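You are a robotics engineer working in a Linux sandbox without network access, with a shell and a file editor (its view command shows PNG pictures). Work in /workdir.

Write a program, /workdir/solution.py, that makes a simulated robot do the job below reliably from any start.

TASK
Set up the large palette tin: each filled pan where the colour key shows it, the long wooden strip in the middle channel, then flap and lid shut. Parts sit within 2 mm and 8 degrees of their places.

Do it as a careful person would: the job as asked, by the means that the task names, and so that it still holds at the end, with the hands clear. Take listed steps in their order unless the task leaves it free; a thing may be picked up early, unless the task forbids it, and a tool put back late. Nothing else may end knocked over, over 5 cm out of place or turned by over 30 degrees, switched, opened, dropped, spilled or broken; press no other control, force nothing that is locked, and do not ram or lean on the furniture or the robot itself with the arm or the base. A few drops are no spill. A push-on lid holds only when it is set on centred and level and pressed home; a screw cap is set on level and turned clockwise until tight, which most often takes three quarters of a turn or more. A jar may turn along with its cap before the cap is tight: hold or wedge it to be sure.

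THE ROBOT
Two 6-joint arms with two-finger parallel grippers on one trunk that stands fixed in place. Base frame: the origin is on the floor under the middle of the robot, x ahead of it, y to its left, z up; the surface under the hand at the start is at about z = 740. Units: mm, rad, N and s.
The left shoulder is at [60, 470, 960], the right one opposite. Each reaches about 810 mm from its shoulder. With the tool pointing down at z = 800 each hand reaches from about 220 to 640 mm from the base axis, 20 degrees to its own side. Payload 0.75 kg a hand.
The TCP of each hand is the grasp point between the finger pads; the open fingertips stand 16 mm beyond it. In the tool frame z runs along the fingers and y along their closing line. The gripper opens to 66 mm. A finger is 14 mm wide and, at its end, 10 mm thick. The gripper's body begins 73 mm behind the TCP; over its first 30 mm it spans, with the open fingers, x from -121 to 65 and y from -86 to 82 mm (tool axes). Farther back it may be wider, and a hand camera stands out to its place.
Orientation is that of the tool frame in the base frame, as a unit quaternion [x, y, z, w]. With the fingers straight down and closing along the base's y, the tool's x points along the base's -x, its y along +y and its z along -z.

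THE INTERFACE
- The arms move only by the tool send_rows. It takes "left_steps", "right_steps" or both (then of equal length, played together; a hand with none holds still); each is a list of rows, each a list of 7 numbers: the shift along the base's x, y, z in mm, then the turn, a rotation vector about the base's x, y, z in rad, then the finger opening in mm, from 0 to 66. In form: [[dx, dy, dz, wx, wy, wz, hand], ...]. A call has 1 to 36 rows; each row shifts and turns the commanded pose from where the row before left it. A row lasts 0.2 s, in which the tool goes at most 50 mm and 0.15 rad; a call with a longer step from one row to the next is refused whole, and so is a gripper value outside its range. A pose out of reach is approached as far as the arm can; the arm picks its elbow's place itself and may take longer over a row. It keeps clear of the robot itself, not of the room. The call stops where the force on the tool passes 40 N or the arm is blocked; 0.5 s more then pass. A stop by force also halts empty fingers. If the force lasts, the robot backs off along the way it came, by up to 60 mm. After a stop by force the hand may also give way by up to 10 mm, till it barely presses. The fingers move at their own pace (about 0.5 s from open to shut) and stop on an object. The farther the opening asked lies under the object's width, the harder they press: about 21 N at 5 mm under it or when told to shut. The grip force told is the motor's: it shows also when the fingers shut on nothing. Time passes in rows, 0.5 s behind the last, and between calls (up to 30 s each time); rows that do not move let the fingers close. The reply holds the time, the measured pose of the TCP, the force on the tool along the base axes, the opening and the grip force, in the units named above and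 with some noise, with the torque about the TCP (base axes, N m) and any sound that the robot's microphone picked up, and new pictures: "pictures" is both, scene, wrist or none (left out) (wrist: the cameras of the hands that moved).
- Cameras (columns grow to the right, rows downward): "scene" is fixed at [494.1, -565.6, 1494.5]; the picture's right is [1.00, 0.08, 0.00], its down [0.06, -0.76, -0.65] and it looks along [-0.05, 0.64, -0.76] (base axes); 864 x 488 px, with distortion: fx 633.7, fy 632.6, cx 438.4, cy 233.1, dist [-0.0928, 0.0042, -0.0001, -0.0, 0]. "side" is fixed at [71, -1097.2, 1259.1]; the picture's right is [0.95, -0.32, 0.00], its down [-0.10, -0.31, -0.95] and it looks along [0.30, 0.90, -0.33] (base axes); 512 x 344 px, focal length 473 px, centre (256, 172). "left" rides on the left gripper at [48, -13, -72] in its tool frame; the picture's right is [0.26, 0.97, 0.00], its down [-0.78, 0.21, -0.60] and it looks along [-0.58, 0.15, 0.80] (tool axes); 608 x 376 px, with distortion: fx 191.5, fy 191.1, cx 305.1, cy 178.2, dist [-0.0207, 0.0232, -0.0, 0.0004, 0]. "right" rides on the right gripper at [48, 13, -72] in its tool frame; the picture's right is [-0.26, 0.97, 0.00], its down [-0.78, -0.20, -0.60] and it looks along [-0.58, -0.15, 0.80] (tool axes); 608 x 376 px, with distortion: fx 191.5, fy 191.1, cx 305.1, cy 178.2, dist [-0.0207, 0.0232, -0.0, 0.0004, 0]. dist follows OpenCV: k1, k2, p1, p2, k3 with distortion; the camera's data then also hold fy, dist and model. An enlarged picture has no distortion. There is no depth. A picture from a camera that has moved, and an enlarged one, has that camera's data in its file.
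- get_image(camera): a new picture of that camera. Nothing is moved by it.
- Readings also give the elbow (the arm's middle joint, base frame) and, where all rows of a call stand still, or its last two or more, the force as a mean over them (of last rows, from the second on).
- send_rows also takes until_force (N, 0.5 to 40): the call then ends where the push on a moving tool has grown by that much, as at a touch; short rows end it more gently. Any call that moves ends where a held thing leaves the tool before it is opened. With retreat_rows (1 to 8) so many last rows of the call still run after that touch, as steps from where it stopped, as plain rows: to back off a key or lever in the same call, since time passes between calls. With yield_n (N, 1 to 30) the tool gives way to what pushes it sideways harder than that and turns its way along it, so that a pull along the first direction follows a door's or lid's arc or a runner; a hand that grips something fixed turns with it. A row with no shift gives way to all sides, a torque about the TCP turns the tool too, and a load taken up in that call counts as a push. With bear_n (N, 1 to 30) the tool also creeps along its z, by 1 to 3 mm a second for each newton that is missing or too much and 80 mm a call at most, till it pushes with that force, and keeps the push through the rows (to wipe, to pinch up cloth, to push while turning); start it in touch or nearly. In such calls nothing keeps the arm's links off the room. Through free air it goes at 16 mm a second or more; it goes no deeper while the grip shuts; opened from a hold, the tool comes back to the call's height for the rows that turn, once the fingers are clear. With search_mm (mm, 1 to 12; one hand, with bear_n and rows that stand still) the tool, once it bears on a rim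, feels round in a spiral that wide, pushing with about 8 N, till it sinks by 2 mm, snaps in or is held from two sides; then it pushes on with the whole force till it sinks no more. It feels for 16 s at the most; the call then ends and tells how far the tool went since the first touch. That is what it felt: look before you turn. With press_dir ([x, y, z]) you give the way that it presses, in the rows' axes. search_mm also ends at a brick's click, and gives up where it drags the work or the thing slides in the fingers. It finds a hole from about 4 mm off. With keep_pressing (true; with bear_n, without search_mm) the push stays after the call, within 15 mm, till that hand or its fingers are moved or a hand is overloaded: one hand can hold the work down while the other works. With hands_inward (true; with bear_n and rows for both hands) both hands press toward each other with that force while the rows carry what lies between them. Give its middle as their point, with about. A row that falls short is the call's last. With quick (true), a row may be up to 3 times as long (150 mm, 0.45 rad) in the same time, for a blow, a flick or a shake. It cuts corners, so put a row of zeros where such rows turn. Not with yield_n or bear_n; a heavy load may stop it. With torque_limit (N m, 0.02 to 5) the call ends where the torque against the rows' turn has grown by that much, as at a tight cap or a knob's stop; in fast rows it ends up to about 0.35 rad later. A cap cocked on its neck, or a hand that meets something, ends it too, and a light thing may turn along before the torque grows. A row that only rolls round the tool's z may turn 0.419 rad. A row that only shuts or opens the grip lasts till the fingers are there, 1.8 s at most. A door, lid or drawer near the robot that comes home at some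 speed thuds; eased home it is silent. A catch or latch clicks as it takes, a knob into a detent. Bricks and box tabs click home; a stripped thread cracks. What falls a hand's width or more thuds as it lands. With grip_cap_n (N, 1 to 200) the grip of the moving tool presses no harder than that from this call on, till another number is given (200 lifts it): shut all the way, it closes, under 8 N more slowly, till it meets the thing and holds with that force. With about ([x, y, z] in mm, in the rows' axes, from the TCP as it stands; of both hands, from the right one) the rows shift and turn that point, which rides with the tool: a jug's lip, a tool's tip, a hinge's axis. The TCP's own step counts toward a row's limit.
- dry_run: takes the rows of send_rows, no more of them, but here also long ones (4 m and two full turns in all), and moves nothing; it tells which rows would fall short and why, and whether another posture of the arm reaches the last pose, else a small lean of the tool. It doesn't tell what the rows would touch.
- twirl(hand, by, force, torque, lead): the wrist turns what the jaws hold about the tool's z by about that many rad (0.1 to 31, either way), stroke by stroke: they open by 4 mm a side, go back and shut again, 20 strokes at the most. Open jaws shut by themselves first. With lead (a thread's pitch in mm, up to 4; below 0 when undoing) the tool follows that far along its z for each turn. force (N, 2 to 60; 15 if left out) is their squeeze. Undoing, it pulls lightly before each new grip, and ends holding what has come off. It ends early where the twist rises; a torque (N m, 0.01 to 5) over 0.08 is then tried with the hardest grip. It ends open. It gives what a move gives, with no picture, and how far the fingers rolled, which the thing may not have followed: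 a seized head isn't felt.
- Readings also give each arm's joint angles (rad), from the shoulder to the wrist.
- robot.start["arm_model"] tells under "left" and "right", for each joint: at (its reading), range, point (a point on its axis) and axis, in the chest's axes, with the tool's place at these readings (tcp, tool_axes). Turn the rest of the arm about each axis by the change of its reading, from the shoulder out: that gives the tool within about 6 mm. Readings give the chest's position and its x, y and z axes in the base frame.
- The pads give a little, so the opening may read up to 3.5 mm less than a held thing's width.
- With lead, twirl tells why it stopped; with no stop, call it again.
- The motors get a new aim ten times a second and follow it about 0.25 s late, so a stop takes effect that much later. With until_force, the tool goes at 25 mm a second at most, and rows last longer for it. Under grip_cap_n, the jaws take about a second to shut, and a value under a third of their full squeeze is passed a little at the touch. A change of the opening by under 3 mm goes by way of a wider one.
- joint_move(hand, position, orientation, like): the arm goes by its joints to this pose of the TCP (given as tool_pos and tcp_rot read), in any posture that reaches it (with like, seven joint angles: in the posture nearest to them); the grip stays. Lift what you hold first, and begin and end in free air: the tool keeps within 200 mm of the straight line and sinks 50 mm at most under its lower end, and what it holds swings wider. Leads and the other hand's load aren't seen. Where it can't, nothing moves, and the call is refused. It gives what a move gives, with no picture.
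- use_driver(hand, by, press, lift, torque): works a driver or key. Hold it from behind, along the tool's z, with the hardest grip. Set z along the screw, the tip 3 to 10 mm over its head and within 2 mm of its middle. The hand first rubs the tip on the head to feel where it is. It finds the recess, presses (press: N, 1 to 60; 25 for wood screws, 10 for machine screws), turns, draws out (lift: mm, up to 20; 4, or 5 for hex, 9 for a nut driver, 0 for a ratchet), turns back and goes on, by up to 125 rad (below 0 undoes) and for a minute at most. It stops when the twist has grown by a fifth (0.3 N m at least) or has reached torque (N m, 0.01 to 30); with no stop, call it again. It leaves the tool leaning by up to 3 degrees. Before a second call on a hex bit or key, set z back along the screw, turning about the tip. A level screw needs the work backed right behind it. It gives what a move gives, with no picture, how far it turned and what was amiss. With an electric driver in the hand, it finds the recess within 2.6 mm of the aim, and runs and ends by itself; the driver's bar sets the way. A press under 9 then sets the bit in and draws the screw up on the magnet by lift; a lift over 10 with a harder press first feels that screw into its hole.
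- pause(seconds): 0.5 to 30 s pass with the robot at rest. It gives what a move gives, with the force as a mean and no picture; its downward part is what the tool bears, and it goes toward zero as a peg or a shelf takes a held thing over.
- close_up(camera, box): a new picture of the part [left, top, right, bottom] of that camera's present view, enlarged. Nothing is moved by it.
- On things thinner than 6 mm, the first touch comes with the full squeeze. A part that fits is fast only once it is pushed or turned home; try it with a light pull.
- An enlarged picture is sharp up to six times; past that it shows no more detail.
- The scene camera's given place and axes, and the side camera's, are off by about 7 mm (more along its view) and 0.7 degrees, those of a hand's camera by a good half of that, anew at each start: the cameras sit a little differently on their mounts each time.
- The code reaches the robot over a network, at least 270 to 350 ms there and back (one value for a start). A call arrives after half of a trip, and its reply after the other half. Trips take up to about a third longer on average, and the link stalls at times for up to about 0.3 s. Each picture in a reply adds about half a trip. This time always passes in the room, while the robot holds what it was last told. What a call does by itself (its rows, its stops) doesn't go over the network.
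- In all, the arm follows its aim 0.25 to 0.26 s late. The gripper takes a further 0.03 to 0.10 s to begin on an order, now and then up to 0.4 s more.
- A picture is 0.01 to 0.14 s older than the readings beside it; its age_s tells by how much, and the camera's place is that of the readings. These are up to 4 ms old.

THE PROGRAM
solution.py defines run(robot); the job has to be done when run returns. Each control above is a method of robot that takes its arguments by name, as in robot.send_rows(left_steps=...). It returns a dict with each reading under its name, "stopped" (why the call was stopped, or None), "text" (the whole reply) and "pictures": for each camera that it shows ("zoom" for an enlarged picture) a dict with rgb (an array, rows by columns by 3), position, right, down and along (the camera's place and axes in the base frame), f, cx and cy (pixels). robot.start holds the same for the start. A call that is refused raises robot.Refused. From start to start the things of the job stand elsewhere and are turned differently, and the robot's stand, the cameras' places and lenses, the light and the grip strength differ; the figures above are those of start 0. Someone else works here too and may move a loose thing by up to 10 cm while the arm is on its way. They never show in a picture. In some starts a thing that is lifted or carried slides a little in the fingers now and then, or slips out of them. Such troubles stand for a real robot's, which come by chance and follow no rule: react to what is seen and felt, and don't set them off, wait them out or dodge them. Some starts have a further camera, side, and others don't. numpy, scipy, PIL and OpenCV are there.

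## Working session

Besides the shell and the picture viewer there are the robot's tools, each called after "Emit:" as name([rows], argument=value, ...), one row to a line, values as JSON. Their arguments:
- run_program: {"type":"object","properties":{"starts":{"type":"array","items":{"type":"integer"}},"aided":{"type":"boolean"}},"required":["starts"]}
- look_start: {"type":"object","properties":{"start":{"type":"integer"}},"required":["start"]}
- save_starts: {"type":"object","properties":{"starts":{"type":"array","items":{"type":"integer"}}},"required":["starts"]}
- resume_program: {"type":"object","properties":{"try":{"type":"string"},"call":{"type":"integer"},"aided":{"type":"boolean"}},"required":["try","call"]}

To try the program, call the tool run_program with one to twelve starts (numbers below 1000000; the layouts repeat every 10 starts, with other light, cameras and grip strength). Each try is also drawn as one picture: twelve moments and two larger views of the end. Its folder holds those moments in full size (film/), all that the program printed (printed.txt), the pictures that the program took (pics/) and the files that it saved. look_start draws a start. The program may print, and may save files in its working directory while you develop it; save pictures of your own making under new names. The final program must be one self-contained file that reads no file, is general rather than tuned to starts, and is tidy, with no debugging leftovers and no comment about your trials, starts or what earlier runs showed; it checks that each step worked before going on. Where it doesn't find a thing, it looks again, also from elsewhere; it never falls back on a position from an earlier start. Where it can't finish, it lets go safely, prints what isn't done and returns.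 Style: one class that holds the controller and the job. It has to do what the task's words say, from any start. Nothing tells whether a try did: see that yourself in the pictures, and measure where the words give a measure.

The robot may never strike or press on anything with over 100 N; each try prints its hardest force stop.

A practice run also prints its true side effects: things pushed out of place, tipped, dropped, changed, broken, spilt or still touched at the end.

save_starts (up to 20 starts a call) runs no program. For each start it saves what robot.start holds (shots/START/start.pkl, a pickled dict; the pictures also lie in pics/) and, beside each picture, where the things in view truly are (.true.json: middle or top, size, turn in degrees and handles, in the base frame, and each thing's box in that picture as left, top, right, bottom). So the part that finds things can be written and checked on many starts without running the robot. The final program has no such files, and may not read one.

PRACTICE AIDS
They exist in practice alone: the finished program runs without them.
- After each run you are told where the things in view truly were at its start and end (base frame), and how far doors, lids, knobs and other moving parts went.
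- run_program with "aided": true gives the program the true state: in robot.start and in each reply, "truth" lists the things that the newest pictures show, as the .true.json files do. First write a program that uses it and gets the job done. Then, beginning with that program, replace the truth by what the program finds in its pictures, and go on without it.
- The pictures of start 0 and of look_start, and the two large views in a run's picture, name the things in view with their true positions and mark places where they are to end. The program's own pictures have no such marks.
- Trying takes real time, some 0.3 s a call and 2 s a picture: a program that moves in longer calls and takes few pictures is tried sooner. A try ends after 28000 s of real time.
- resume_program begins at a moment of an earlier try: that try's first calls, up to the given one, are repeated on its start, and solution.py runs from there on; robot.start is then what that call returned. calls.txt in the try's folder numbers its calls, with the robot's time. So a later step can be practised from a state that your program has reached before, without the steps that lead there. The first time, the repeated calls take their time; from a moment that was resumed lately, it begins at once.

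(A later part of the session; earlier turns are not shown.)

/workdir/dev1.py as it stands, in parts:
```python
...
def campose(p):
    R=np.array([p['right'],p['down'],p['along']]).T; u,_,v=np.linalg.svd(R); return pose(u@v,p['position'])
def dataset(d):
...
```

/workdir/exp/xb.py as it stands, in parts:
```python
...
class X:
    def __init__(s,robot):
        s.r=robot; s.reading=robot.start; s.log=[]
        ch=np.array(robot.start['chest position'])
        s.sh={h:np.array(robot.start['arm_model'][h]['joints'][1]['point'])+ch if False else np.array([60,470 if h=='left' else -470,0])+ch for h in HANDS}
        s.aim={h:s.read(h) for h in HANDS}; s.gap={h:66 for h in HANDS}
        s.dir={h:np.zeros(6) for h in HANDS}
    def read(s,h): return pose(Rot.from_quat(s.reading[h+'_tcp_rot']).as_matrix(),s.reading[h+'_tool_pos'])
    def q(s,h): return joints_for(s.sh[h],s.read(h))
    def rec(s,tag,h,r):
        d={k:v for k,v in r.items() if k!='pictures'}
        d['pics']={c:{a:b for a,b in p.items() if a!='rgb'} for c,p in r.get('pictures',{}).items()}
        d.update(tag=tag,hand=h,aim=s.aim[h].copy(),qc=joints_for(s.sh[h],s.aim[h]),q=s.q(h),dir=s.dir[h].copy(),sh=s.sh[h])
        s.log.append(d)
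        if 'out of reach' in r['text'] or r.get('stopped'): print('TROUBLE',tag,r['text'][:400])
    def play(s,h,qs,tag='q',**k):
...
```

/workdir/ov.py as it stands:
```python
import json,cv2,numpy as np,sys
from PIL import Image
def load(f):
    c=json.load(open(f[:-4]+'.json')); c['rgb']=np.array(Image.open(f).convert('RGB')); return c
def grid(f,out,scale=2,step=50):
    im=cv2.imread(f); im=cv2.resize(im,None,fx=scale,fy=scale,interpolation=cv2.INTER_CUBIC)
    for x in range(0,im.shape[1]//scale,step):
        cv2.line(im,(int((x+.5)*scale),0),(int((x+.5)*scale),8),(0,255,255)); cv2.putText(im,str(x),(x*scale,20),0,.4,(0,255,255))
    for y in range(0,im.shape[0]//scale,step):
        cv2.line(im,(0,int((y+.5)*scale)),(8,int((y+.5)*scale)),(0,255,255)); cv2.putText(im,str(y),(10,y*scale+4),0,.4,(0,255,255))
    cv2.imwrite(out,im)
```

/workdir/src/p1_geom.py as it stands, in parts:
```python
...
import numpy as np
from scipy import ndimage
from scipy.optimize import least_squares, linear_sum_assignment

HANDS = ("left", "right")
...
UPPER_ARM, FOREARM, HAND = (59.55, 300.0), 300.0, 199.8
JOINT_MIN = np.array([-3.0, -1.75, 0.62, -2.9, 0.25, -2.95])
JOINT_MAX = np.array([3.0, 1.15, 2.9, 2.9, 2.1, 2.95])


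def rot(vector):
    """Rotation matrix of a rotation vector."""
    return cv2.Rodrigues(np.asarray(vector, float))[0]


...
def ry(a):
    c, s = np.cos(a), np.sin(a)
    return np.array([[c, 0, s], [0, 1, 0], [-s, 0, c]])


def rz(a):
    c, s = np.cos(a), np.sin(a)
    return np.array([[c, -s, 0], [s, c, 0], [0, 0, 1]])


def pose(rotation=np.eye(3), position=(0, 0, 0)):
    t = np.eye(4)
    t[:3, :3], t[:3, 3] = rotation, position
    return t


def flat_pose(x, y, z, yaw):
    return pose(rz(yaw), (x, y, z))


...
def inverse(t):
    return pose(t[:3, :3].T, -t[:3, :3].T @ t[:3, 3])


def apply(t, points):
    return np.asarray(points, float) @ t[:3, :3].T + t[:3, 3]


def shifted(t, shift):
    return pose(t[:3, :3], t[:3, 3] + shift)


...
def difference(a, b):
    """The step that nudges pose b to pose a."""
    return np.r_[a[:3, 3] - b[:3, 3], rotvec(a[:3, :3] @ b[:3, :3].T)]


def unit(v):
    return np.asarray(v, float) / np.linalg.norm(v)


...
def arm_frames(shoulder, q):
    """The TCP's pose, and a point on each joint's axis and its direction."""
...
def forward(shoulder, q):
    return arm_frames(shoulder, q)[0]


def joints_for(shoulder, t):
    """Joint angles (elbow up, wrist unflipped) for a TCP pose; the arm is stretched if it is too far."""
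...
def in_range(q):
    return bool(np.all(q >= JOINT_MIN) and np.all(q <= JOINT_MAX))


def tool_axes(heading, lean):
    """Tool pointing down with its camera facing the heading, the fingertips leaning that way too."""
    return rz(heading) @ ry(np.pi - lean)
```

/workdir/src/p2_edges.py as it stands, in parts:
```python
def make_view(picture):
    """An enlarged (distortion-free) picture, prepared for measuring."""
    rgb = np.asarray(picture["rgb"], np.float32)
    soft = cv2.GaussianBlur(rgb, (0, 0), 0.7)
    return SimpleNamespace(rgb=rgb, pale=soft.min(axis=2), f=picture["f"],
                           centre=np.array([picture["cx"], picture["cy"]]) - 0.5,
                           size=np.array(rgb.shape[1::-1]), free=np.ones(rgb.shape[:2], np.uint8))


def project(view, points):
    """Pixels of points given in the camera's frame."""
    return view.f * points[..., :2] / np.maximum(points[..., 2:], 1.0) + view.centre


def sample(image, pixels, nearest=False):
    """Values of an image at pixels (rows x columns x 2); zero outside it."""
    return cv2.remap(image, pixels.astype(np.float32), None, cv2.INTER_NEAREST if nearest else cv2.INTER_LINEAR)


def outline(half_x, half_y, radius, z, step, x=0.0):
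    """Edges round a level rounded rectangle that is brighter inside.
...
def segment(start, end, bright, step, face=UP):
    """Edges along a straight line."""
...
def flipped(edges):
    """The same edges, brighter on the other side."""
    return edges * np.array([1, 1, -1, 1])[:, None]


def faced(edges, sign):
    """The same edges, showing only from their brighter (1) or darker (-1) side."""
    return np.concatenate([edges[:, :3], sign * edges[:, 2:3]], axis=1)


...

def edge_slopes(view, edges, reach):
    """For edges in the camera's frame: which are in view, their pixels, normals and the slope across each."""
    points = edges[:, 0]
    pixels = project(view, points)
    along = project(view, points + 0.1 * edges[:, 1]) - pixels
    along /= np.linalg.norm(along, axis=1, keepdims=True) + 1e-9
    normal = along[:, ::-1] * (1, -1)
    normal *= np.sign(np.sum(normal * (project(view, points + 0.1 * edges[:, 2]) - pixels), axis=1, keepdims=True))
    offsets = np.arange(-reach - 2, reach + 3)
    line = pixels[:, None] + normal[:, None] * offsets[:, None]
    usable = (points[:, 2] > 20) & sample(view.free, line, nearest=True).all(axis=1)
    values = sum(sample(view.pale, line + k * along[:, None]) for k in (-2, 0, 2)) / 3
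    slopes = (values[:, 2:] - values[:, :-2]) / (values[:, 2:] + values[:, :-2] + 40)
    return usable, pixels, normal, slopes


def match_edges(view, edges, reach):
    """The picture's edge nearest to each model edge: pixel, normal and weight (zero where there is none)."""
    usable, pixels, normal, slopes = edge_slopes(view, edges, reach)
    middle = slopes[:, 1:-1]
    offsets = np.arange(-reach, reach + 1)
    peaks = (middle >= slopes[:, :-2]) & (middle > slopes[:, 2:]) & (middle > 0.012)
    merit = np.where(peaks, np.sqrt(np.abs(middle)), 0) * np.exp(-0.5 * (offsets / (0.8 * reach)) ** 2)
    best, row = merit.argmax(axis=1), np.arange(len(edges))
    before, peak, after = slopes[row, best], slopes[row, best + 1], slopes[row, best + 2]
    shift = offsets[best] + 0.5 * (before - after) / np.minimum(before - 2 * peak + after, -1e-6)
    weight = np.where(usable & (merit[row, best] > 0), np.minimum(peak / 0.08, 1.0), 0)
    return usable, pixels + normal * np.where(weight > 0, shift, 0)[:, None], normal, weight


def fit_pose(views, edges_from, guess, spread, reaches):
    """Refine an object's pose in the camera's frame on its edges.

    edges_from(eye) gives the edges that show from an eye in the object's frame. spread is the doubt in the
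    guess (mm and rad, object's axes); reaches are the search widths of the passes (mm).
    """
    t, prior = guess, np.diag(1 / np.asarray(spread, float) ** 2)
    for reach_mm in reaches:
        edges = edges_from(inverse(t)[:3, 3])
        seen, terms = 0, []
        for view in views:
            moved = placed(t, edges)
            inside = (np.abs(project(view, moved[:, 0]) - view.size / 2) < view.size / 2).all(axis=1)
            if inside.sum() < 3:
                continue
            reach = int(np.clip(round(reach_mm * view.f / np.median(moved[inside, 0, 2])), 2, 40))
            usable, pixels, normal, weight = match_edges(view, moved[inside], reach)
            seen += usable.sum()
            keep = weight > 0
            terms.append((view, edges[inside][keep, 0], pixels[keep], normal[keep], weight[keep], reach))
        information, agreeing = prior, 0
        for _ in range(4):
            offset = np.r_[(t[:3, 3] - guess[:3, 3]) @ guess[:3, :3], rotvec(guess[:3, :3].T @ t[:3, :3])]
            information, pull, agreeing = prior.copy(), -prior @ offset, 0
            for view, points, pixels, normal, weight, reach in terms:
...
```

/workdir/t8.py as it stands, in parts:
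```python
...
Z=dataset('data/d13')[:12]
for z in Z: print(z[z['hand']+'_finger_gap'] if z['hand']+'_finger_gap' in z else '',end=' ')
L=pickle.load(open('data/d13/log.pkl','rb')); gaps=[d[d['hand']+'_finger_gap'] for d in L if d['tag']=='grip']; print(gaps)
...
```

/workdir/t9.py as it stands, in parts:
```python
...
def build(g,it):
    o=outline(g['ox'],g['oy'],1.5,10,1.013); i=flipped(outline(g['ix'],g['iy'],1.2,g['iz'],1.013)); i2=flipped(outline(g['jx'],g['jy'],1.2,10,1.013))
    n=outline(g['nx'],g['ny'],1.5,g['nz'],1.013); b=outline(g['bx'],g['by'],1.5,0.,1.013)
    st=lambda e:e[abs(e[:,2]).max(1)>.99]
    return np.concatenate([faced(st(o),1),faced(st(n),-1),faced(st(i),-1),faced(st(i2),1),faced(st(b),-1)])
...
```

View /workdir/my/m.png

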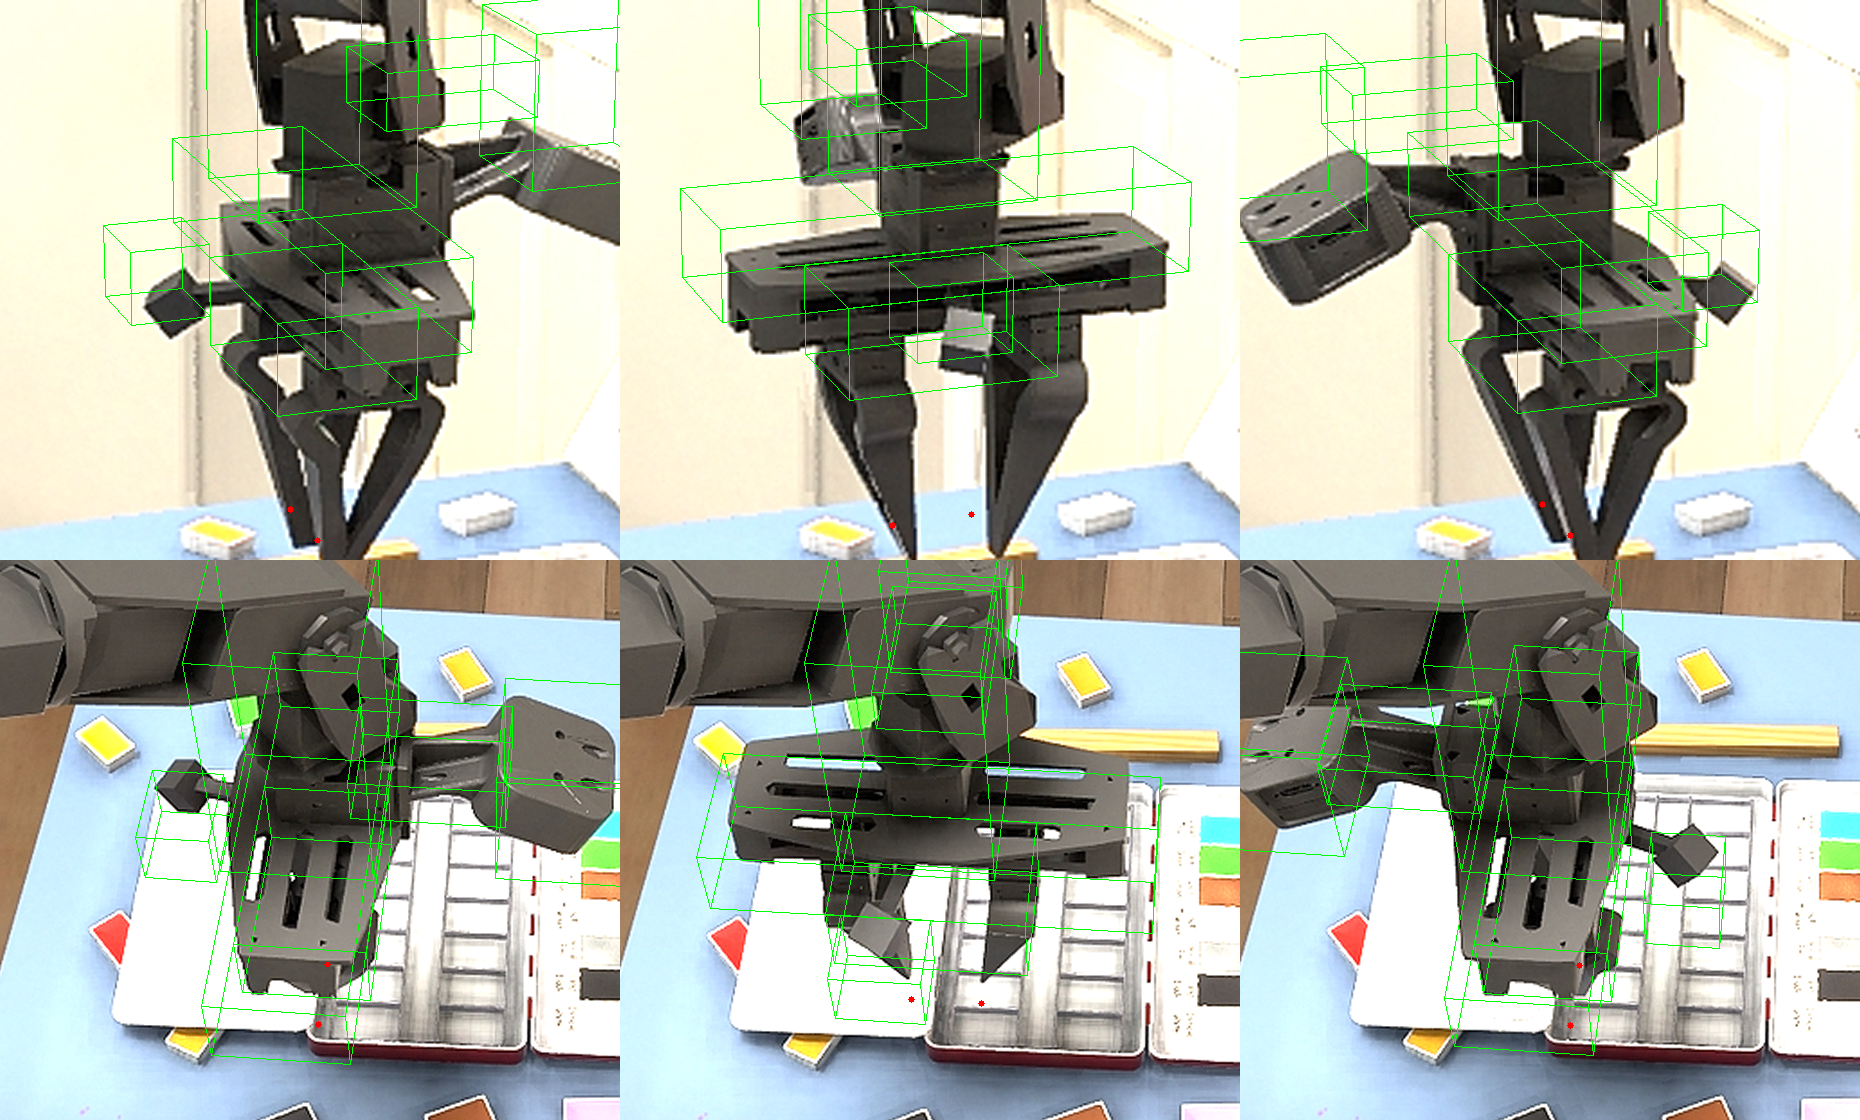

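```bash
cd /workdir
cat > src/p3_models.py <<'EOF'


# The tin's frame: origin on the table under its middle, x toward the open lid, z up (mm).
FLOOR, RIM, PITCH, ROW = 2.3, 16.0, 21.53, 25.0
SLOTS = [flat_pose(x, k * PITCH, FLOOR, 0) for x in (-ROW, ROW) for k in range(3, -4, -1)]
CHANNEL = flat_pose(0, 0, FLOOR, 0)
SWATCHES = np.array([(x, k * 19.88, 8.2) for x in (89.25, 131.4) for k in range(3, -4, -1)])
# Half sizes of the loose parts. Their frames lie in the middle of their undersides, x across the tin.
PAN, STRIP, PART_HEIGHT = (15.0, 9.5), (7.5, 74.0), 10.0
# Hinged leaves as they lie open: hinge (x, z), the side they lie on, and the corners of their boxes.
LEAVES = {
    "flap": SimpleNamespace(hinge=(-49.0, 17.0), side=-1, low=(-145, -78.6, 16.2), high=(-49, 78.6, 17.3)),
    "lid": SimpleNamespace(hinge=(52.4, 16.0), side=1, low=(52.7, -83, 7.3), high=(157.6, 83, 16)),
}
FINGERTIP = np.array([2.7, 0.0, 17.5])


def swing(name, angle):
    """The motion, in the tin's frame, of a leaf that is raised by an angle from lying open."""
    leaf = LEAVES[name]
    hinge = pose(position=(leaf.hinge[0], 0, leaf.hinge[1]))
    return hinge @ pose(ry(-leaf.side * angle)) @ inverse(hinge)


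def part_box(t, half):
    return t, np.array([-half[0], -half[1], 0]), np.array([*half, PART_HEIGHT])


def corners(box):
    t, low, high = box
    return apply(t, [(x, y, z) for x in (low[0], high[0]) for y in (low[1], high[1]) for z in (low[2], high[2])])


def tin_model(step=3.0):
    """The tin's edges by part: outer rim, inner details, and the two leaves as they lie open."""
    def ends(edges):
        return edges[np.abs(edges[:, 2, 1]) > 0.6]

    rim = [faced(ends(outline(51.85, 83, 8, 16, step)), 1), faced(ends(outline(51.95, 83.1, 8, 15.75, step)), -1)]
    inner = np.concatenate([faced(flipped(outline(50.3, 81.4, 6.1, 14.85, step)), -1),
                            faced(flipped(outline(49.9, 81.05, 6.1, 15.05, step)), 1)])
    inside = [inner[inner[:, 2, 0] > -0.6]]
    flap = outline(48, 78.6, 8.8, 17.1, step, -97)
    flap = [flap[flap[:, 0, 0] < -58]]
    flap += [segment((-48.9, a, 17.1), (-48.9, b, 17.1), (-1, 0, 0), step) for a, b in ((-69, -60), (-30, 30), (60, 69))]
    lid = np.concatenate([faced(outline(52.5, 83.1, 8.4, 15.9, step, 105.15), 1),
                          faced(outline(52.65, 83.3, 8.4, 15, step, 105.15), -1)])
    lid = [lid[lid[:, 0, 0] > 55]]
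    for s in (-1, 1):
        for y in (np.arange(6) - 2.5) * 23.88:
            inside.append(segment((52.33 + s * 1.12, y - 4, 16.1), (52.33 + s * 1.12, y + 4, 16.1), (s, 0, 0), step))
            inside.append(segment((52, y + s * 6.18, 16.1), (52.6, y + s * 6.18, 16.1), (0, s, 0), step))
        for x, y, z in SWATCHES:
            lid.append(segment((x + s * 12.5, y - 7, z), (x + s * 12.5, y + 7, z), (s, 0, 0), 2 * step))
            lid.append(segment((x - 10, y + s * 8.76, z), (x + 10, y + s * 8.76, z), (0, s, 0), 2 * step))
        for x, y, _ in (slot[:3, 3] for slot in SLOTS):
            rib, rail, channel = y + s * 9.61, x + s * 15.07, np.sign(x) * 7.6
            inside.append(segment((x - 13, rib, 2.45), (x + 13, rib, 2.45), (0, -s, 0), step, (0, -s, 0)))
            inside.append(segment((rail, y - 8, 2.45), (rail, y + 8, 2.45), (-s, 0, 0), step, (-s, 0, 0)))
            if s * x > 0:
                inside.append(segment((channel, y - 8, 2.45), (channel, y + 8, 2.45), (-s, 0, 0), step, (-s, 0, 0)))
    return {name: np.concatenate(rows) for name, rows in dict(rim=rim, inside=inside, flap=flap, lid=lid).items()}


def straight(edges):
    return edges[np.abs(edges[:, 2]).max(axis=1) > 0.99]


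def pan_model(step=1.0):
    """A pan's edges: the outside of its white shell, and the inside of its rim against the paint."""
    shell = [faced(outline(14.9, 9.4, 1.5, 10, step), 1), faced(outline(15, 9.5, 1.5, 9.8, step), -1),
             faced(outline(14, 8.5, 1.5, 0, step), -1)]
    paint = [faced(flipped(outline(13.75, 8.25, 1.2, 9.6, step)), -1),
             faced(flipped(outline(13.85, 8.35, 1.2, 10, step)), 1)]
    return straight(np.concatenate(shell)), straight(np.concatenate(paint))


def strip_model(step=2.0):
    """The strip's silhouette."""
    return straight(np.concatenate([faced(outline(*STRIP, 0.8, 9.9, step), 1),
                                    faced(outline(*STRIP, 0.8, 0.1, step), -1)]))


def finger_model(gap):
    """The open fingers' silhouettes as the hand's own camera sees them, in the tool frame."""
    rows = []
    for s in (-1, 1):
        def at(x, y, back):
            return FINGERTIP + (x, s * (gap / 2 + 0.25 + y), -back)
        rows += [segment(at(5.37, 1.71, 1), at(9.74, 10.63, 22), (0, s, 0), 1.0),
                 segment(at(4.2, 0, 0), at(-4.2, 0, 0), (0, -s, 0), 0.8),
                 segment(at(-5.37, 0.04, 1), at(-9.74, 0.88, 22), (0, -s, 0), 1.0)]
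    return np.concatenate(rows)


def finger_points(gap, backs):
    """Corners of each finger's cross-sections at these distances from its tip, in the tool frame."""
    return np.array([[FINGERTIP + (x * (5.2 + 0.4 * back), s * (gap / 2 + y * (1.5 + 0.43 * back)), -back)
                      for back in backs for x in (-1, 1) for y in (0, 1)] for s in (-1, 1)])


TIN_EDGES, (PAN_SHELL, PAN_PAINT), STRIP_EDGES = tin_model(), pan_model(), strip_model()
TIN_WALLS = [(np.eye(4), np.array(low), np.array(high)) for low, high in (
    ((-51.5, 81.5, 0), (51.5, 82.5, 15)), ((-51.5, -82.5, 0), (51.5, -81.5, 15)),
    ((50.5, -82, 0), (51.5, 82, 15)), ((-51.5, -82, 0), (-50.5, 82, 15)))]
# Points on the gripper's body: finger rail, hand camera, the box opposite to it, and the wrist.
BODY = np.array([(x, s * y, z) for s in (-1, 1) for x, y, z in (
    (24, 85, -73), (-24, 85, -73), (24, 85, -100), (-24, 85, -100), (30, 55, -73), (-30, 55, -73), (36, 20, -73),
    (-36, 20, -73), (30, 50, -100), (-30, 50, -100), (64, 24, -74), (50, 24, -63), (-106, 24, -77), (-125, 24, -118),
    (-90, 24, -86), (-72, 24, -96), (-50, 20, -108), (-90, 24, -140), (35, 35, -150), (-35, 35, -150),
    (45, 45, -215), (-45, 45, -215))], float)


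def cover(view, points, margin):
    """Mark the outline of these points (camera's frame) as not to be measured."""
    hull = cv2.convexHull(np.clip(project(view, points), -5000, 5000).round().astype(np.int32))
    cv2.fillConvexPoly(view.free, hull, 0)
    cv2.polylines(view.free, [hull], True, 0, max(1, round(2 * margin * view.f / 100)))


def top_view(view, camera, z, centre, half, scale):
    """The picture laid out on a level plane (scale mm a pixel; x along columns, y along rows), and its mask."""
    steps = np.arange(-half, half + scale / 2, scale)
    x, y = np.meshgrid(centre[0] + steps, centre[1] + steps)
    points = apply(inverse(camera), np.dstack([x, y, np.full_like(x, z)]))
    pixels = project(view, points)
    shrink = scale * view.f / np.linalg.norm(camera[:3, 3] - (*centre[:2], z))
    image = cv2.GaussianBlur(view.rgb, (0, 0), 0.4 * shrink) if shrink > 1.5 else view.rgb
    valid = (sample(view.free, pixels, nearest=True) > 0) & (points[..., 2] > 20)
    return SimpleNamespace(rgb=sample(image, pixels), valid=valid, x=x, y=y, z=z, scale=scale)


def best_places(top, layers, score, angles, count, apart):
    """The best (score, level pose) of a pattern in a top view.

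    score(band) rates every place, where band(layer, x, y, half_x, half_y) is the mean of a layer over a
    rectangle in the pattern's own frame.
    """
    size = top.x.shape[0]
    middle, found = (size - 1) / 2, []
    for angle in angles:
        warp = cv2.getRotationMatrix2D((middle, middle), np.degrees(angle), 1)
        turned = [cv2.warpAffine(layer.astype(np.float32), warp, (size, size)) for layer in layers]
        means = {}

        def band(layer, x, y, half_x, half_y):
            key = (layer, 2 * round(half_x / top.scale) + 1, 2 * round(half_y / top.scale) + 1)
            if key not in means:
                means[key] = cv2.blur(turned[layer], key[1:], borderType=cv2.BORDER_CONSTANT)
            shift = np.float32([[1, 0, -x / top.scale], [0, 1, -y / top.scale]])
            return cv2.warpAffine(means[key], shift, (size, size))

        rating = score(band)
        rows, columns = np.nonzero((rating > 0) & (rating >= cv2.dilate(rating, np.ones((9, 9)))))
        for i in np.argsort(-rating[rows, columns])[:count]:
            offset = rz(angle) @ (columns[i] - middle, rows[i] - middle, 0) * top.scale
            found.append((rating[rows[i], columns[i]], top.x.mean() + offset[0], top.y.mean() + offset[1], angle))
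    kept = []
    for rating, x, y, angle in sorted(found, reverse=True):
        if len(kept) < count and all(np.hypot(x - t[0, 3], y - t[1, 3]) > apart for _, t in kept):
            kept.append((rating, flat_pose(x, y, top.z, angle)))
    return kept


def tin_places(top):
    """Likely places of the open tin: white flap, grey tray and the lid's two bands of colours."""
    pale = np.log(top.rgb.min(axis=2) + 20)
    colour = (top.rgb.max(axis=2) - top.rgb.min(axis=2)) / (top.rgb.max(axis=2) + 20)

    def score(band):
        def mean(layer, *rectangle):
            return band(layer, *rectangle) / np.maximum(band(2, *rectangle), 0.05)
        flap, tray = (-97, 0, 42, 72), (0, 0, 46, 76)
        beside = [(-97, 90, 42, 6), (-97, -90, 42, 6), (-156, 0, 6, 72), (0, 94, 46, 6), (0, -94, 46, 6)]
        paint = mean(1, 89, 0, 9, 60) + mean(1, 131, 0, 9, 60) - 2 * mean(1, 110, 0, 4, 60)
        contrast = sum(band(2, *b) * (mean(0, *flap) - mean(0, *b) + mean(1, *b)) for b in beside) / 5
        seen = np.minimum(band(2, *flap), band(2, *tray)) > 0.3
        return seen * (contrast + band(2, 110, 0, 30, 60) * paint - 3 * mean(1, *flap) - 3 * mean(1, *tray)
                       + np.minimum(mean(0, *flap) - mean(0, *tray), 0.15))

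    layers = [pale * top.valid, colour * top.valid, top.valid]
    return best_places(top, layers, score, np.radians(np.arange(0, 360, 6)), 5, 10)


def pan_places(top):
    """Likely places of pans: a white rim that stands out on all four sides."""
    pale = np.log(top.rgb.min(axis=2) + 20)

    def score(band):
        weakest, outward = np.inf, 0
        for x, y, half_x, half_y in ((1, 0, 0, 6), (-1, 0, 0, 6), (0, 1, 10, 0), (0, -1, 10, 0)):
            inner, rim, outer = (band(0, x * (14.4 + d), y * (8.9 + d), half_x, half_y) for d in (-2.5, 0, 2.5))
            weakest = np.minimum(weakest, rim - np.minimum(inner, outer))
            outward = outward + (rim - outer) / 4
        return (band(1, 0, 0, 15, 10) > 0.97) * (np.minimum(weakest, outward) - 0.06)

    return best_places(top, [pale, top.valid], score, np.radians(np.arange(0, 180, 7.5)), 30, 12)


def strip_places(top):
    """Likely places of the strip: a bar of wood's colour, of its size, with none round it."""
    red, green, blue = np.moveaxis(top.rgb + 10, 2, 0)
    wood = (red > 1.35 * blue) & (green > 0.6 * red) & (green < 0.9 * red) & top.valid

    def score(band):
        inside = np.minimum(np.minimum(band(0, 0, 60, 5, 11), band(0, 0, -60, 5, 11)), band(0, 0, 0, 5, 70))
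        beside = band(0, 20, 0, 2, 70) + band(0, -20, 0, 2, 70) + band(0, 0, 87, 5, 3) + band(0, 0, -87, 5, 3)
        return inside - beside + 0.3 * band(0, 0, 0, 9, 78) - 0.8

    return best_places(top, [wood], score, np.radians(np.arange(0, 180, 3)), 3, 20)


def colour_at(view, t, half_x, half_y):
    """Median colour of a level patch round a pose in the camera's frame, or None if it is out of sight."""
    x, y = np.meshgrid(np.linspace(-half_x, half_x, 15), np.linspace(-half_y, half_y, 15))
    pixels = project(view, apply(t, np.dstack([x, y, 0 * x])))
    free = sample(view.free, pixels, nearest=True) > 0
    return np.median(sample(view.rgb, pixels)[free], axis=0) if free.mean() > 0.5 else None
EOF
python3 - <<'EOF'
s=open('/workdir/src/p2_edges.py').read()
s=s.replace('''    return SimpleNamespace(rgb=rgb, pale=soft.min(axis=2), f=picture["f"],''','''    warm = 250 * soft[..., 0] / (soft[..., 0] + soft[..., 2] + 10) - 60
    return SimpleNamespace(rgb=rgb, pale=soft.min(axis=2), warm=np.maximum(warm, 0), f=picture["f"],''')
s=s.replace('def edge_slopes(view, edges, reach):','def edge_slopes(view, edges, reach, channel):').replace('sample(view.pale, line + k','sample(getattr(view, channel), line + k')
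s=s.replace('def match_edges(view, edges, reach):','def match_edges(view, edges, reach, channel="pale"):').replace('edge_slopes(view, edges, reach)\n','edge_slopes(view, edges, reach, channel)\n').replace('spread, reaches):','spread, reaches, channel="pale"):').replace('moved[inside], reach)','moved[inside], reach, channel)')
open('/workdir/src/p2_edges.py','w').write(s)
EOF
cat > src/p4_motion.py <<'EOF'


def camera_pose(picture):
    """The camera's pose as the readings give it."""
    u, _, v = np.linalg.svd(np.array([picture["right"], picture["down"], picture["along"]], float).T)
    return pose(u @ v, picture["position"])


class PaletteJob:
    """Fills the palette tin and shuts it. Poses are true ones: readings corrected by the calibration."""

    def __init__(self, robot):
        self.robot = robot
        self.reading = robot.start
        chest = np.array(robot.start["chest position"], float)
        self.shoulder = {hand: chest + robot.start["arm_model"][hand]["point"][1] for hand in HANDS}
        self.aim = {hand: self.read_pose(hand) for hand in HANDS}
        self.gap = {hand: OPEN for hand in HANDS}
        # How far each joint's command leads it while it moves backward and forward.
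        self.lag = {hand: np.array([JOINT_SAG - JOINT_BAND, JOINT_SAG + JOINT_BAND]) for hand in HANDS}
        self.lens = {hand: robot.start["pictures"][hand] for hand in HANDS}
        self.nominal_mount = {hand: inverse(self.aim[hand]) @ camera_pose(self.lens[hand]) for hand in HANDS}
        # Calibration: joint offsets and camera mount of each arm, then the tin's x, y and yaw.
        self.state = np.zeros(27)
        self.doubt = np.diag(np.r_[ARM_DOUBT, ARM_DOUBT, 500, 500, 3] ** 2)
        self.tin_known = False
        self.card_foot = NEAREST_CARD
        self.angle = {name: 0.0 for name in LEAVES}
        self.key = {}
        self.loose = []
        self.seated = {}
        self.held = {hand: None for hand in HANDS}

    # ---- Where things are -------------------------------------------------------------------------

    def read_pose(self, hand):
        return pose(Rotation.from_quat(self.reading[hand + "_tcp_rot"]).as_matrix(), self.reading[hand + "_tool_pos"])

    def motors(self, hand):
        return joints_for(self.shoulder[hand], self.read_pose(hand))

    @staticmethod
    def part(hand):
        """Where an arm's numbers lie in the calibration."""
        return np.arange(12) + 12 * HANDS.index(hand)

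    def tool(self, hand, motors=None, state=None):
        state = self.state if state is None else state
        motors = self.motors(hand) if motors is None else motors
        return forward(self.shoulder[hand], motors + state[self.part(hand)[:6]])

    def motors_for(self, hand, t):
        return joints_for(self.shoulder[hand], t) - self.state[self.part(hand)[:6]]

    def mount(self, hand, state=None):
        numbers = (self.state if state is None else state)[self.part(hand)[6:]]
        return self.nominal_mount[hand] @ pose(rot(numbers[3:]), numbers[:3])

    def camera(self, hand, motors=None, state=None):
        return self.tool(hand, motors, state) @ self.mount(hand, state)

    def tin(self, state=None):
        x, y, yaw = (self.state if state is None else state)[24:]
        return flat_pose(x, y, TABLE, yaw)

    def leaf_box(self, name, angle=None):
        """A leaf's box in the tin's frame."""
        leaf = LEAVES[name]
        return swing(name, self.angle[name] if angle is None else angle), np.array(leaf.low), np.array(leaf.high)

    def tin_boxes(self):
        """The tin's walls, its leaves and the parts seated in it, in its frame."""
        return TIN_WALLS + [self.leaf_box(name) for name in LEAVES] + [
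            part_box(CHANNEL, STRIP) if place == "strip" else part_box(SLOTS[place], PAN) for place in self.seated]

    def obstacles(self, without=None):
        tin = self.tin()
        boxes = [(tin @ t, low, high) for t, low, high in self.tin_boxes()] if self.tin_known else []
        return boxes + [part_box(thing.pose, thing.half) for thing in self.loose if thing is not without]

    # ---- What the arms can do ---------------------------------------------------------------------

    def reachable(self, hand, t):
        return in_range(self.motors_for(hand, t))

    def room_clear(self, t, gap, lowest=BODY_HEIGHT):
        """Whether a hand at this pose keeps off the table, the robot's deck and the standing colour key."""
        body = apply(t, BODY)
        x, _, z = np.vstack([body, apply(t, finger_points(gap, (0, 60)).reshape(-1, 3))]).T
        return (body[:, 2].min() > TABLE + lowest and z.min() > TABLE
                and not np.any((x < DECK[0]) & (z < DECK[1]))
                and np.all(x < self.card_foot + CARD_LEAN * (z - TABLE) - 8))

    def things_clear(self, t, gap, boxes, margin, load=None):
        """Whether the hand, and the part that it holds, keep a margin from these boxes."""
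        points = [finger_points(gap, (0, 4, 8, 12, 18, 26, 36, 48, 60)).reshape(-1, 3), BODY]
        margins = np.r_[np.full(len(points[0]), margin), np.full(len(BODY), 7.0)]
        if load is not None:
            rim = outline(*load.half, 0.5, 0, 8)[:, 0]
            points.append(apply(load.hold, rim))
            margins = np.r_[margins, np.full(len(rim), margin)]
        points = apply(t, np.vstack(points))
        for box, low, high in boxes:
            local = (points - box[:3, 3]) @ box[:3, :3]
            if np.any(np.maximum(low - local, local - high).max(axis=1) < margins):
                return False
        return True

    def line(self, hand, start, end, step=28.0):
        """Poses from start to end: the wrist goes straight, and the TCP's height changes evenly."""
        shoulder = self.shoulder[hand]
        a, b = joints_for(shoulder, start), joints_for(shoulder, end)
        wrists = [t[:3, 3] - HAND * t[:3, 2] for t in (start, end)]

        def at(u):
            t = forward(shoulder, a + u * (b - a))
            t[:3, 3] = (1 - u) * wrists[0] + u * wrists[1] + HAND * t[:3, 2]
            t[2, 3] = (1 - u) * start[2, 3] + u * end[2, 3]
            return t

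        probes = [at(u) for u in np.linspace(0, 1, 7)]
        steps = np.array([difference(q, p) for p, q in zip(probes, probes[1:])])
        count = 6 * max(np.linalg.norm(steps[:, :3], axis=1).max() / step,
                        np.linalg.norm(steps[:, 3:], axis=1).max() / 0.135)
        count = max(1, int(np.ceil(count)))
        return [at(u) for u in np.arange(1, count + 1) / count]

    def route(self, hand, end):
        """Poses that take the hand to a pose, as low over the table as is clear; None if no way is found."""
        start, load, boxes = self.tool(hand), self.held[hand], self.obstacles()
        gap = max(self.gap[hand], self.reading[hand + "_finger_gap"])

        def raised(t, z):
            return shifted(t, (0, 0, max(0.0, z - t[2, 3])))

        def drawn_in(t, amount):
            toward = unit((np.array([330.0, self.shoulder[hand][1] * 0.4, t[2, 3]]) - t[:3, 3]) + 1e-6)
            return shifted(t, amount * toward)

        for height, inward in ((0, 0), (0, 40), (15, 40), (0, 90), (50, 90), (110, 0), (110, 90), (160, 150)):
            a, b = raised(start, CARRY + height), raised(end, CARRY + height)
            stops = [a, drawn_in(a, inward), drawn_in(b, inward), b] if inward else [a, b]
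            legs = [self.line(hand, p, q, 20) for p, q in zip(stops, stops[1:])]
            if all(self.reachable(hand, t) and self.room_clear(t, gap) and self.things_clear(t, gap, boxes, 3, load)
                   for leg in legs for t in leg[:-1]):
                stops = [start] + stops + [end]
                return [t for p, q in zip(stops, stops[1:]) if np.abs(difference(q, p)).max() > 1e-3
                        for t in self.line(hand, p, q)] or [end]
        return None

    # ---- Moving -----------------------------------------------------------------------------------

    def anchor(self, hand, t):
        """Set the commanded pose outright, so that later rows start from a known pose."""
        self.reading = self.robot.joint_move(hand=hand, position=t[:3, 3].tolist(),
                                             orientation=Rotation.from_matrix(t[:3, :3]).as_quat().tolist())
        self.aim[hand] = t

    def command(self, hand, aims, **options):
        """Play these commanded joint angles, a row each. Returns whether the call ran to its end."""
        rows = []
        for aim in aims:
            t = forward(self.shoulder[hand], aim)
            step = difference(t, self.aim[hand])
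            count = int(max(np.linalg.norm(step[:3]) / 49, np.linalg.norm(step[3:]) / 0.148)) + 1
            rows += [[*(step / count), float(self.gap[hand])]] * count
            self.aim[hand] = t
        for first in range(0, len(rows), 36):
            self.reading = self.robot.send_rows(**{hand + "_steps": rows[first:first + 36]}, **options)
            if self.reading["stopped"] or "out of reach" in self.reading["text"]:
                self.aim[hand] = self.read_pose(hand)
                self.reading = self.robot.send_rows(**{hand + "_steps": [[0, 0, 12, 0, 0, 0, self.gap[hand]]] * 3})
                self.anchor(hand, self.read_pose(hand))
                return False
        return True

    def commanded(self, hand):
        return joints_for(self.shoulder[hand], self.aim[hand])

    def follow(self, hand, path, rest=1, **options):
        """Take the joints along a path, each commanded ahead by its friction and sag."""
        previous = self.motors(hand)
        lead = self.commanded(hand) - previous
        backward, ahead = self.lag[hand]
        aims, way = [], np.zeros(6)
        for q in path:
            moving = np.abs(q - previous) > 5e-4
            way = np.where(moving, q - previous, way)
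            wanted = np.where(moving, np.where(q > previous, ahead, backward), lead)
            if not aims and np.abs(wanted - lead).max() > 0.012:
                aims.append(previous + lead + 0.75 * (wanted - lead))
            lead, previous = wanted, q
            aims.append(q + lead)
        done = self.command(hand, aims + aims[-1:] * rest, **options)
        if done and len(path) > 2:
            lead, last = self.commanded(hand) - self.motors(hand), path[-1] - path[-3]
            for side, sign in enumerate((-1, 1)):
                clear = (sign * last > 0.008) & (np.abs(lead - self.lag[hand][side]) < 0.02)
                self.lag[hand][side] += 0.2 * clear * (lead - self.lag[hand][side])
        return done

    def go(self, hand, end, step=28.0, rest=1):
        """Move straight to a pose."""
        return self.follow(hand, [self.motors_for(hand, t) for t in self.line(hand, self.tool(hand), end, step)], rest)

    def travel(self, hand, end):
        """Move to a pose round what is in the way."""
        other = HANDS[1 - HANDS.index(hand)]
        if np.linalg.norm(self.tool(other)[:3, 3] - PARKED[other][:3, 3]) > 40:
            self.park(other)
        path = self.route(hand, end)
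        return path is not None and self.follow(hand, [self.motors_for(hand, t) for t in path], rest=2)

    def park(self, hand):
        path = self.route(hand, PARKED[hand])
        if path is None or not self.follow(hand, [self.motors_for(hand, t) for t in path]):
            raise RuntimeError(f"the {hand} hand found no clear way back")

    def set_gap(self, hand, gap, **options):
        self.gap[hand] = gap
        self.command(hand, [self.commanded(hand)] * 2, **options)
        return self.reading[hand + "_finger_gap"]

    def settle(self, hand, target, point, tolerance, tries=12):
        """Bring a point of the tool to where the target pose has it, within (level, height) tolerances.

        The joints stick and slip, so the same short approach from above is repeated until one ends well.
        """
        goal = self.motors_for(hand, target)
        downward = goal - self.motors_for(hand, shifted(target, (0, 0, 5)))
        run = RUN_UP * np.r_[1, 1, 1, np.where(downward[3:] < 0, -1, 1)]
        backward, ahead = self.lag[hand]
        coming, going = np.where(run > 0, ahead, backward), np.where(run > 0, backward, ahead)
        for attempt in range(tries):
            start = goal - run + going
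            if not self.command(hand, [start, start] + [goal - u * run + coming for u in (0.7, 0.42, 0.18, 0, 0, 0)]):
                return False
            miss = apply(self.tool(hand), point) - apply(target, point)
            ease = 1 + max(0, attempt - 5) / 6
            if np.linalg.norm(miss[:2]) < ease * tolerance[0] and abs(miss[2]) < ease * tolerance[1]:
                return True
            coming = coming + (goal - self.motors(hand)) / (attempt + 1.6)
        return False

    def sink(self, hand, point, shift):
        """After settle, lower a point of the tool by a short shift, moving as few joints as can be."""
        t, origins, axes = arm_frames(self.shoulder[hand], self.motors(hand) + self.state[self.part(hand)[:6]])
        used = [1, 3, 4, 5]
        jacobian = np.c_[np.cross(axes, apply(t, point) - origins), 25 * axes][used].T
        change = np.zeros(6)
        change[used] = np.linalg.lstsq(jacobian, np.r_[shift, 0, 0, 0], rcond=None)[0]
        start, count = self.commanded(hand), max(2, round(np.linalg.norm(shift) / 2.5))
        return self.command(hand, [start + change * min(1, k / count) for k in range(1, count + 3)])
EOF
python3 - <<'EOF'
s=open('/workdir/src/p1_geom.py').read()
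s=s.replace('from scipy import ndimage\nfrom scipy.optimize import least_squares, linear_sum_assignment\n','from scipy.optimize import linear_sum_assignment\nfrom scipy.spatial.transform import Rotation\n')
s=s.replace('''JOINT_MIN = np.array([-3.0, -1.75, 0.62, -2.9, 0.25, -2.95])
JOINT_MAX = np.array([3.0, 1.15, 2.9, 2.9, 2.1, 2.95])
''','''JOINT_MIN = np.array([-3.0, -1.75, 0.68, -2.9, 0.25, -2.95])
JOINT_MAX = np.array([3.0, 1.15, 2.9, 2.9, 2.1, 2.95])
# The joints' sag under gravity, half their dead bands, and the run-up that frees them from sticking (rad).
JOINT_SAG = np.array([0, -24, -9, 0, -1, 0]) * 1e-3
JOINT_BAND = np.array([5.5, 15.5, 5, 2.5, 2, 4]) * 1e-3
RUN_UP = np.array([12, 22, 18, 20, 24, 20]) * 1e-3
# Doubt in an arm's joint zeros (rad) and in its camera's place (mm) and turn (rad) before calibration.
ARM_DOUBT = np.array([0.04, 0.015, 0.02, 0.05, 0.05, 0.03, 5, 5, 5, 0.008, 0.008, 0.008])
OPEN = 66.0

# The room: table height, the corner (x, z) of the robot's deck, and the standing colour key, which leans back.
TABLE, DECK = 740.0, (186.0, 850.0)
NEAREST_CARD, CARD_LEAN = 600.0, 0.33
# The TCP's height for crossing the table, and the least height of the gripper's body over it.
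CARRY, BODY_HEIGHT = TABLE + 46, 30.0
''')
s+='''

PARKED = {"left": pose(tool_axes(0, 0), (310, 350, 990)), "right": pose(tool_axes(0, 0), (310, -350, 990))}
'''
open('/workdir/src/p1_geom.py','w').write(s)
EOF
cat > t13.py <<'EOF'
exec(open('dev1.py').read())
p=load('shots/0/pics/000_scene.png'); C=campose(p); K=np.array([[p['f'],0,p['cx']],[0,p['fy'],p['cy']],[0,0,1]])
def ray(u): x=cv2.undistortPoints(np.float32([[u]]),K,np.array(p['dist']))[0,0]; return C[:3,:3]@np.r_[x,1]
for b,t in (((565,430),(772,328)),((553,187),(691,62))):
    r=ray(b); B=C[:3,3]+r*(740-C[2,3])/r[2]; r=ray(t); T=C[:3,3]+r*(B[1]-C[1,3])/r[1]; print(B,T,(T[0]-B[0])/(T[2]-B[2]))
EOF
python3 t13.py
```

```text
[ 626.45 -236.79  740.  ] [ 781.51 -236.79  997.29] 0.6026233170433548
[626.2  188.53 740.  ] [781.67 188.53 998.58] 0.6012518684352289
```

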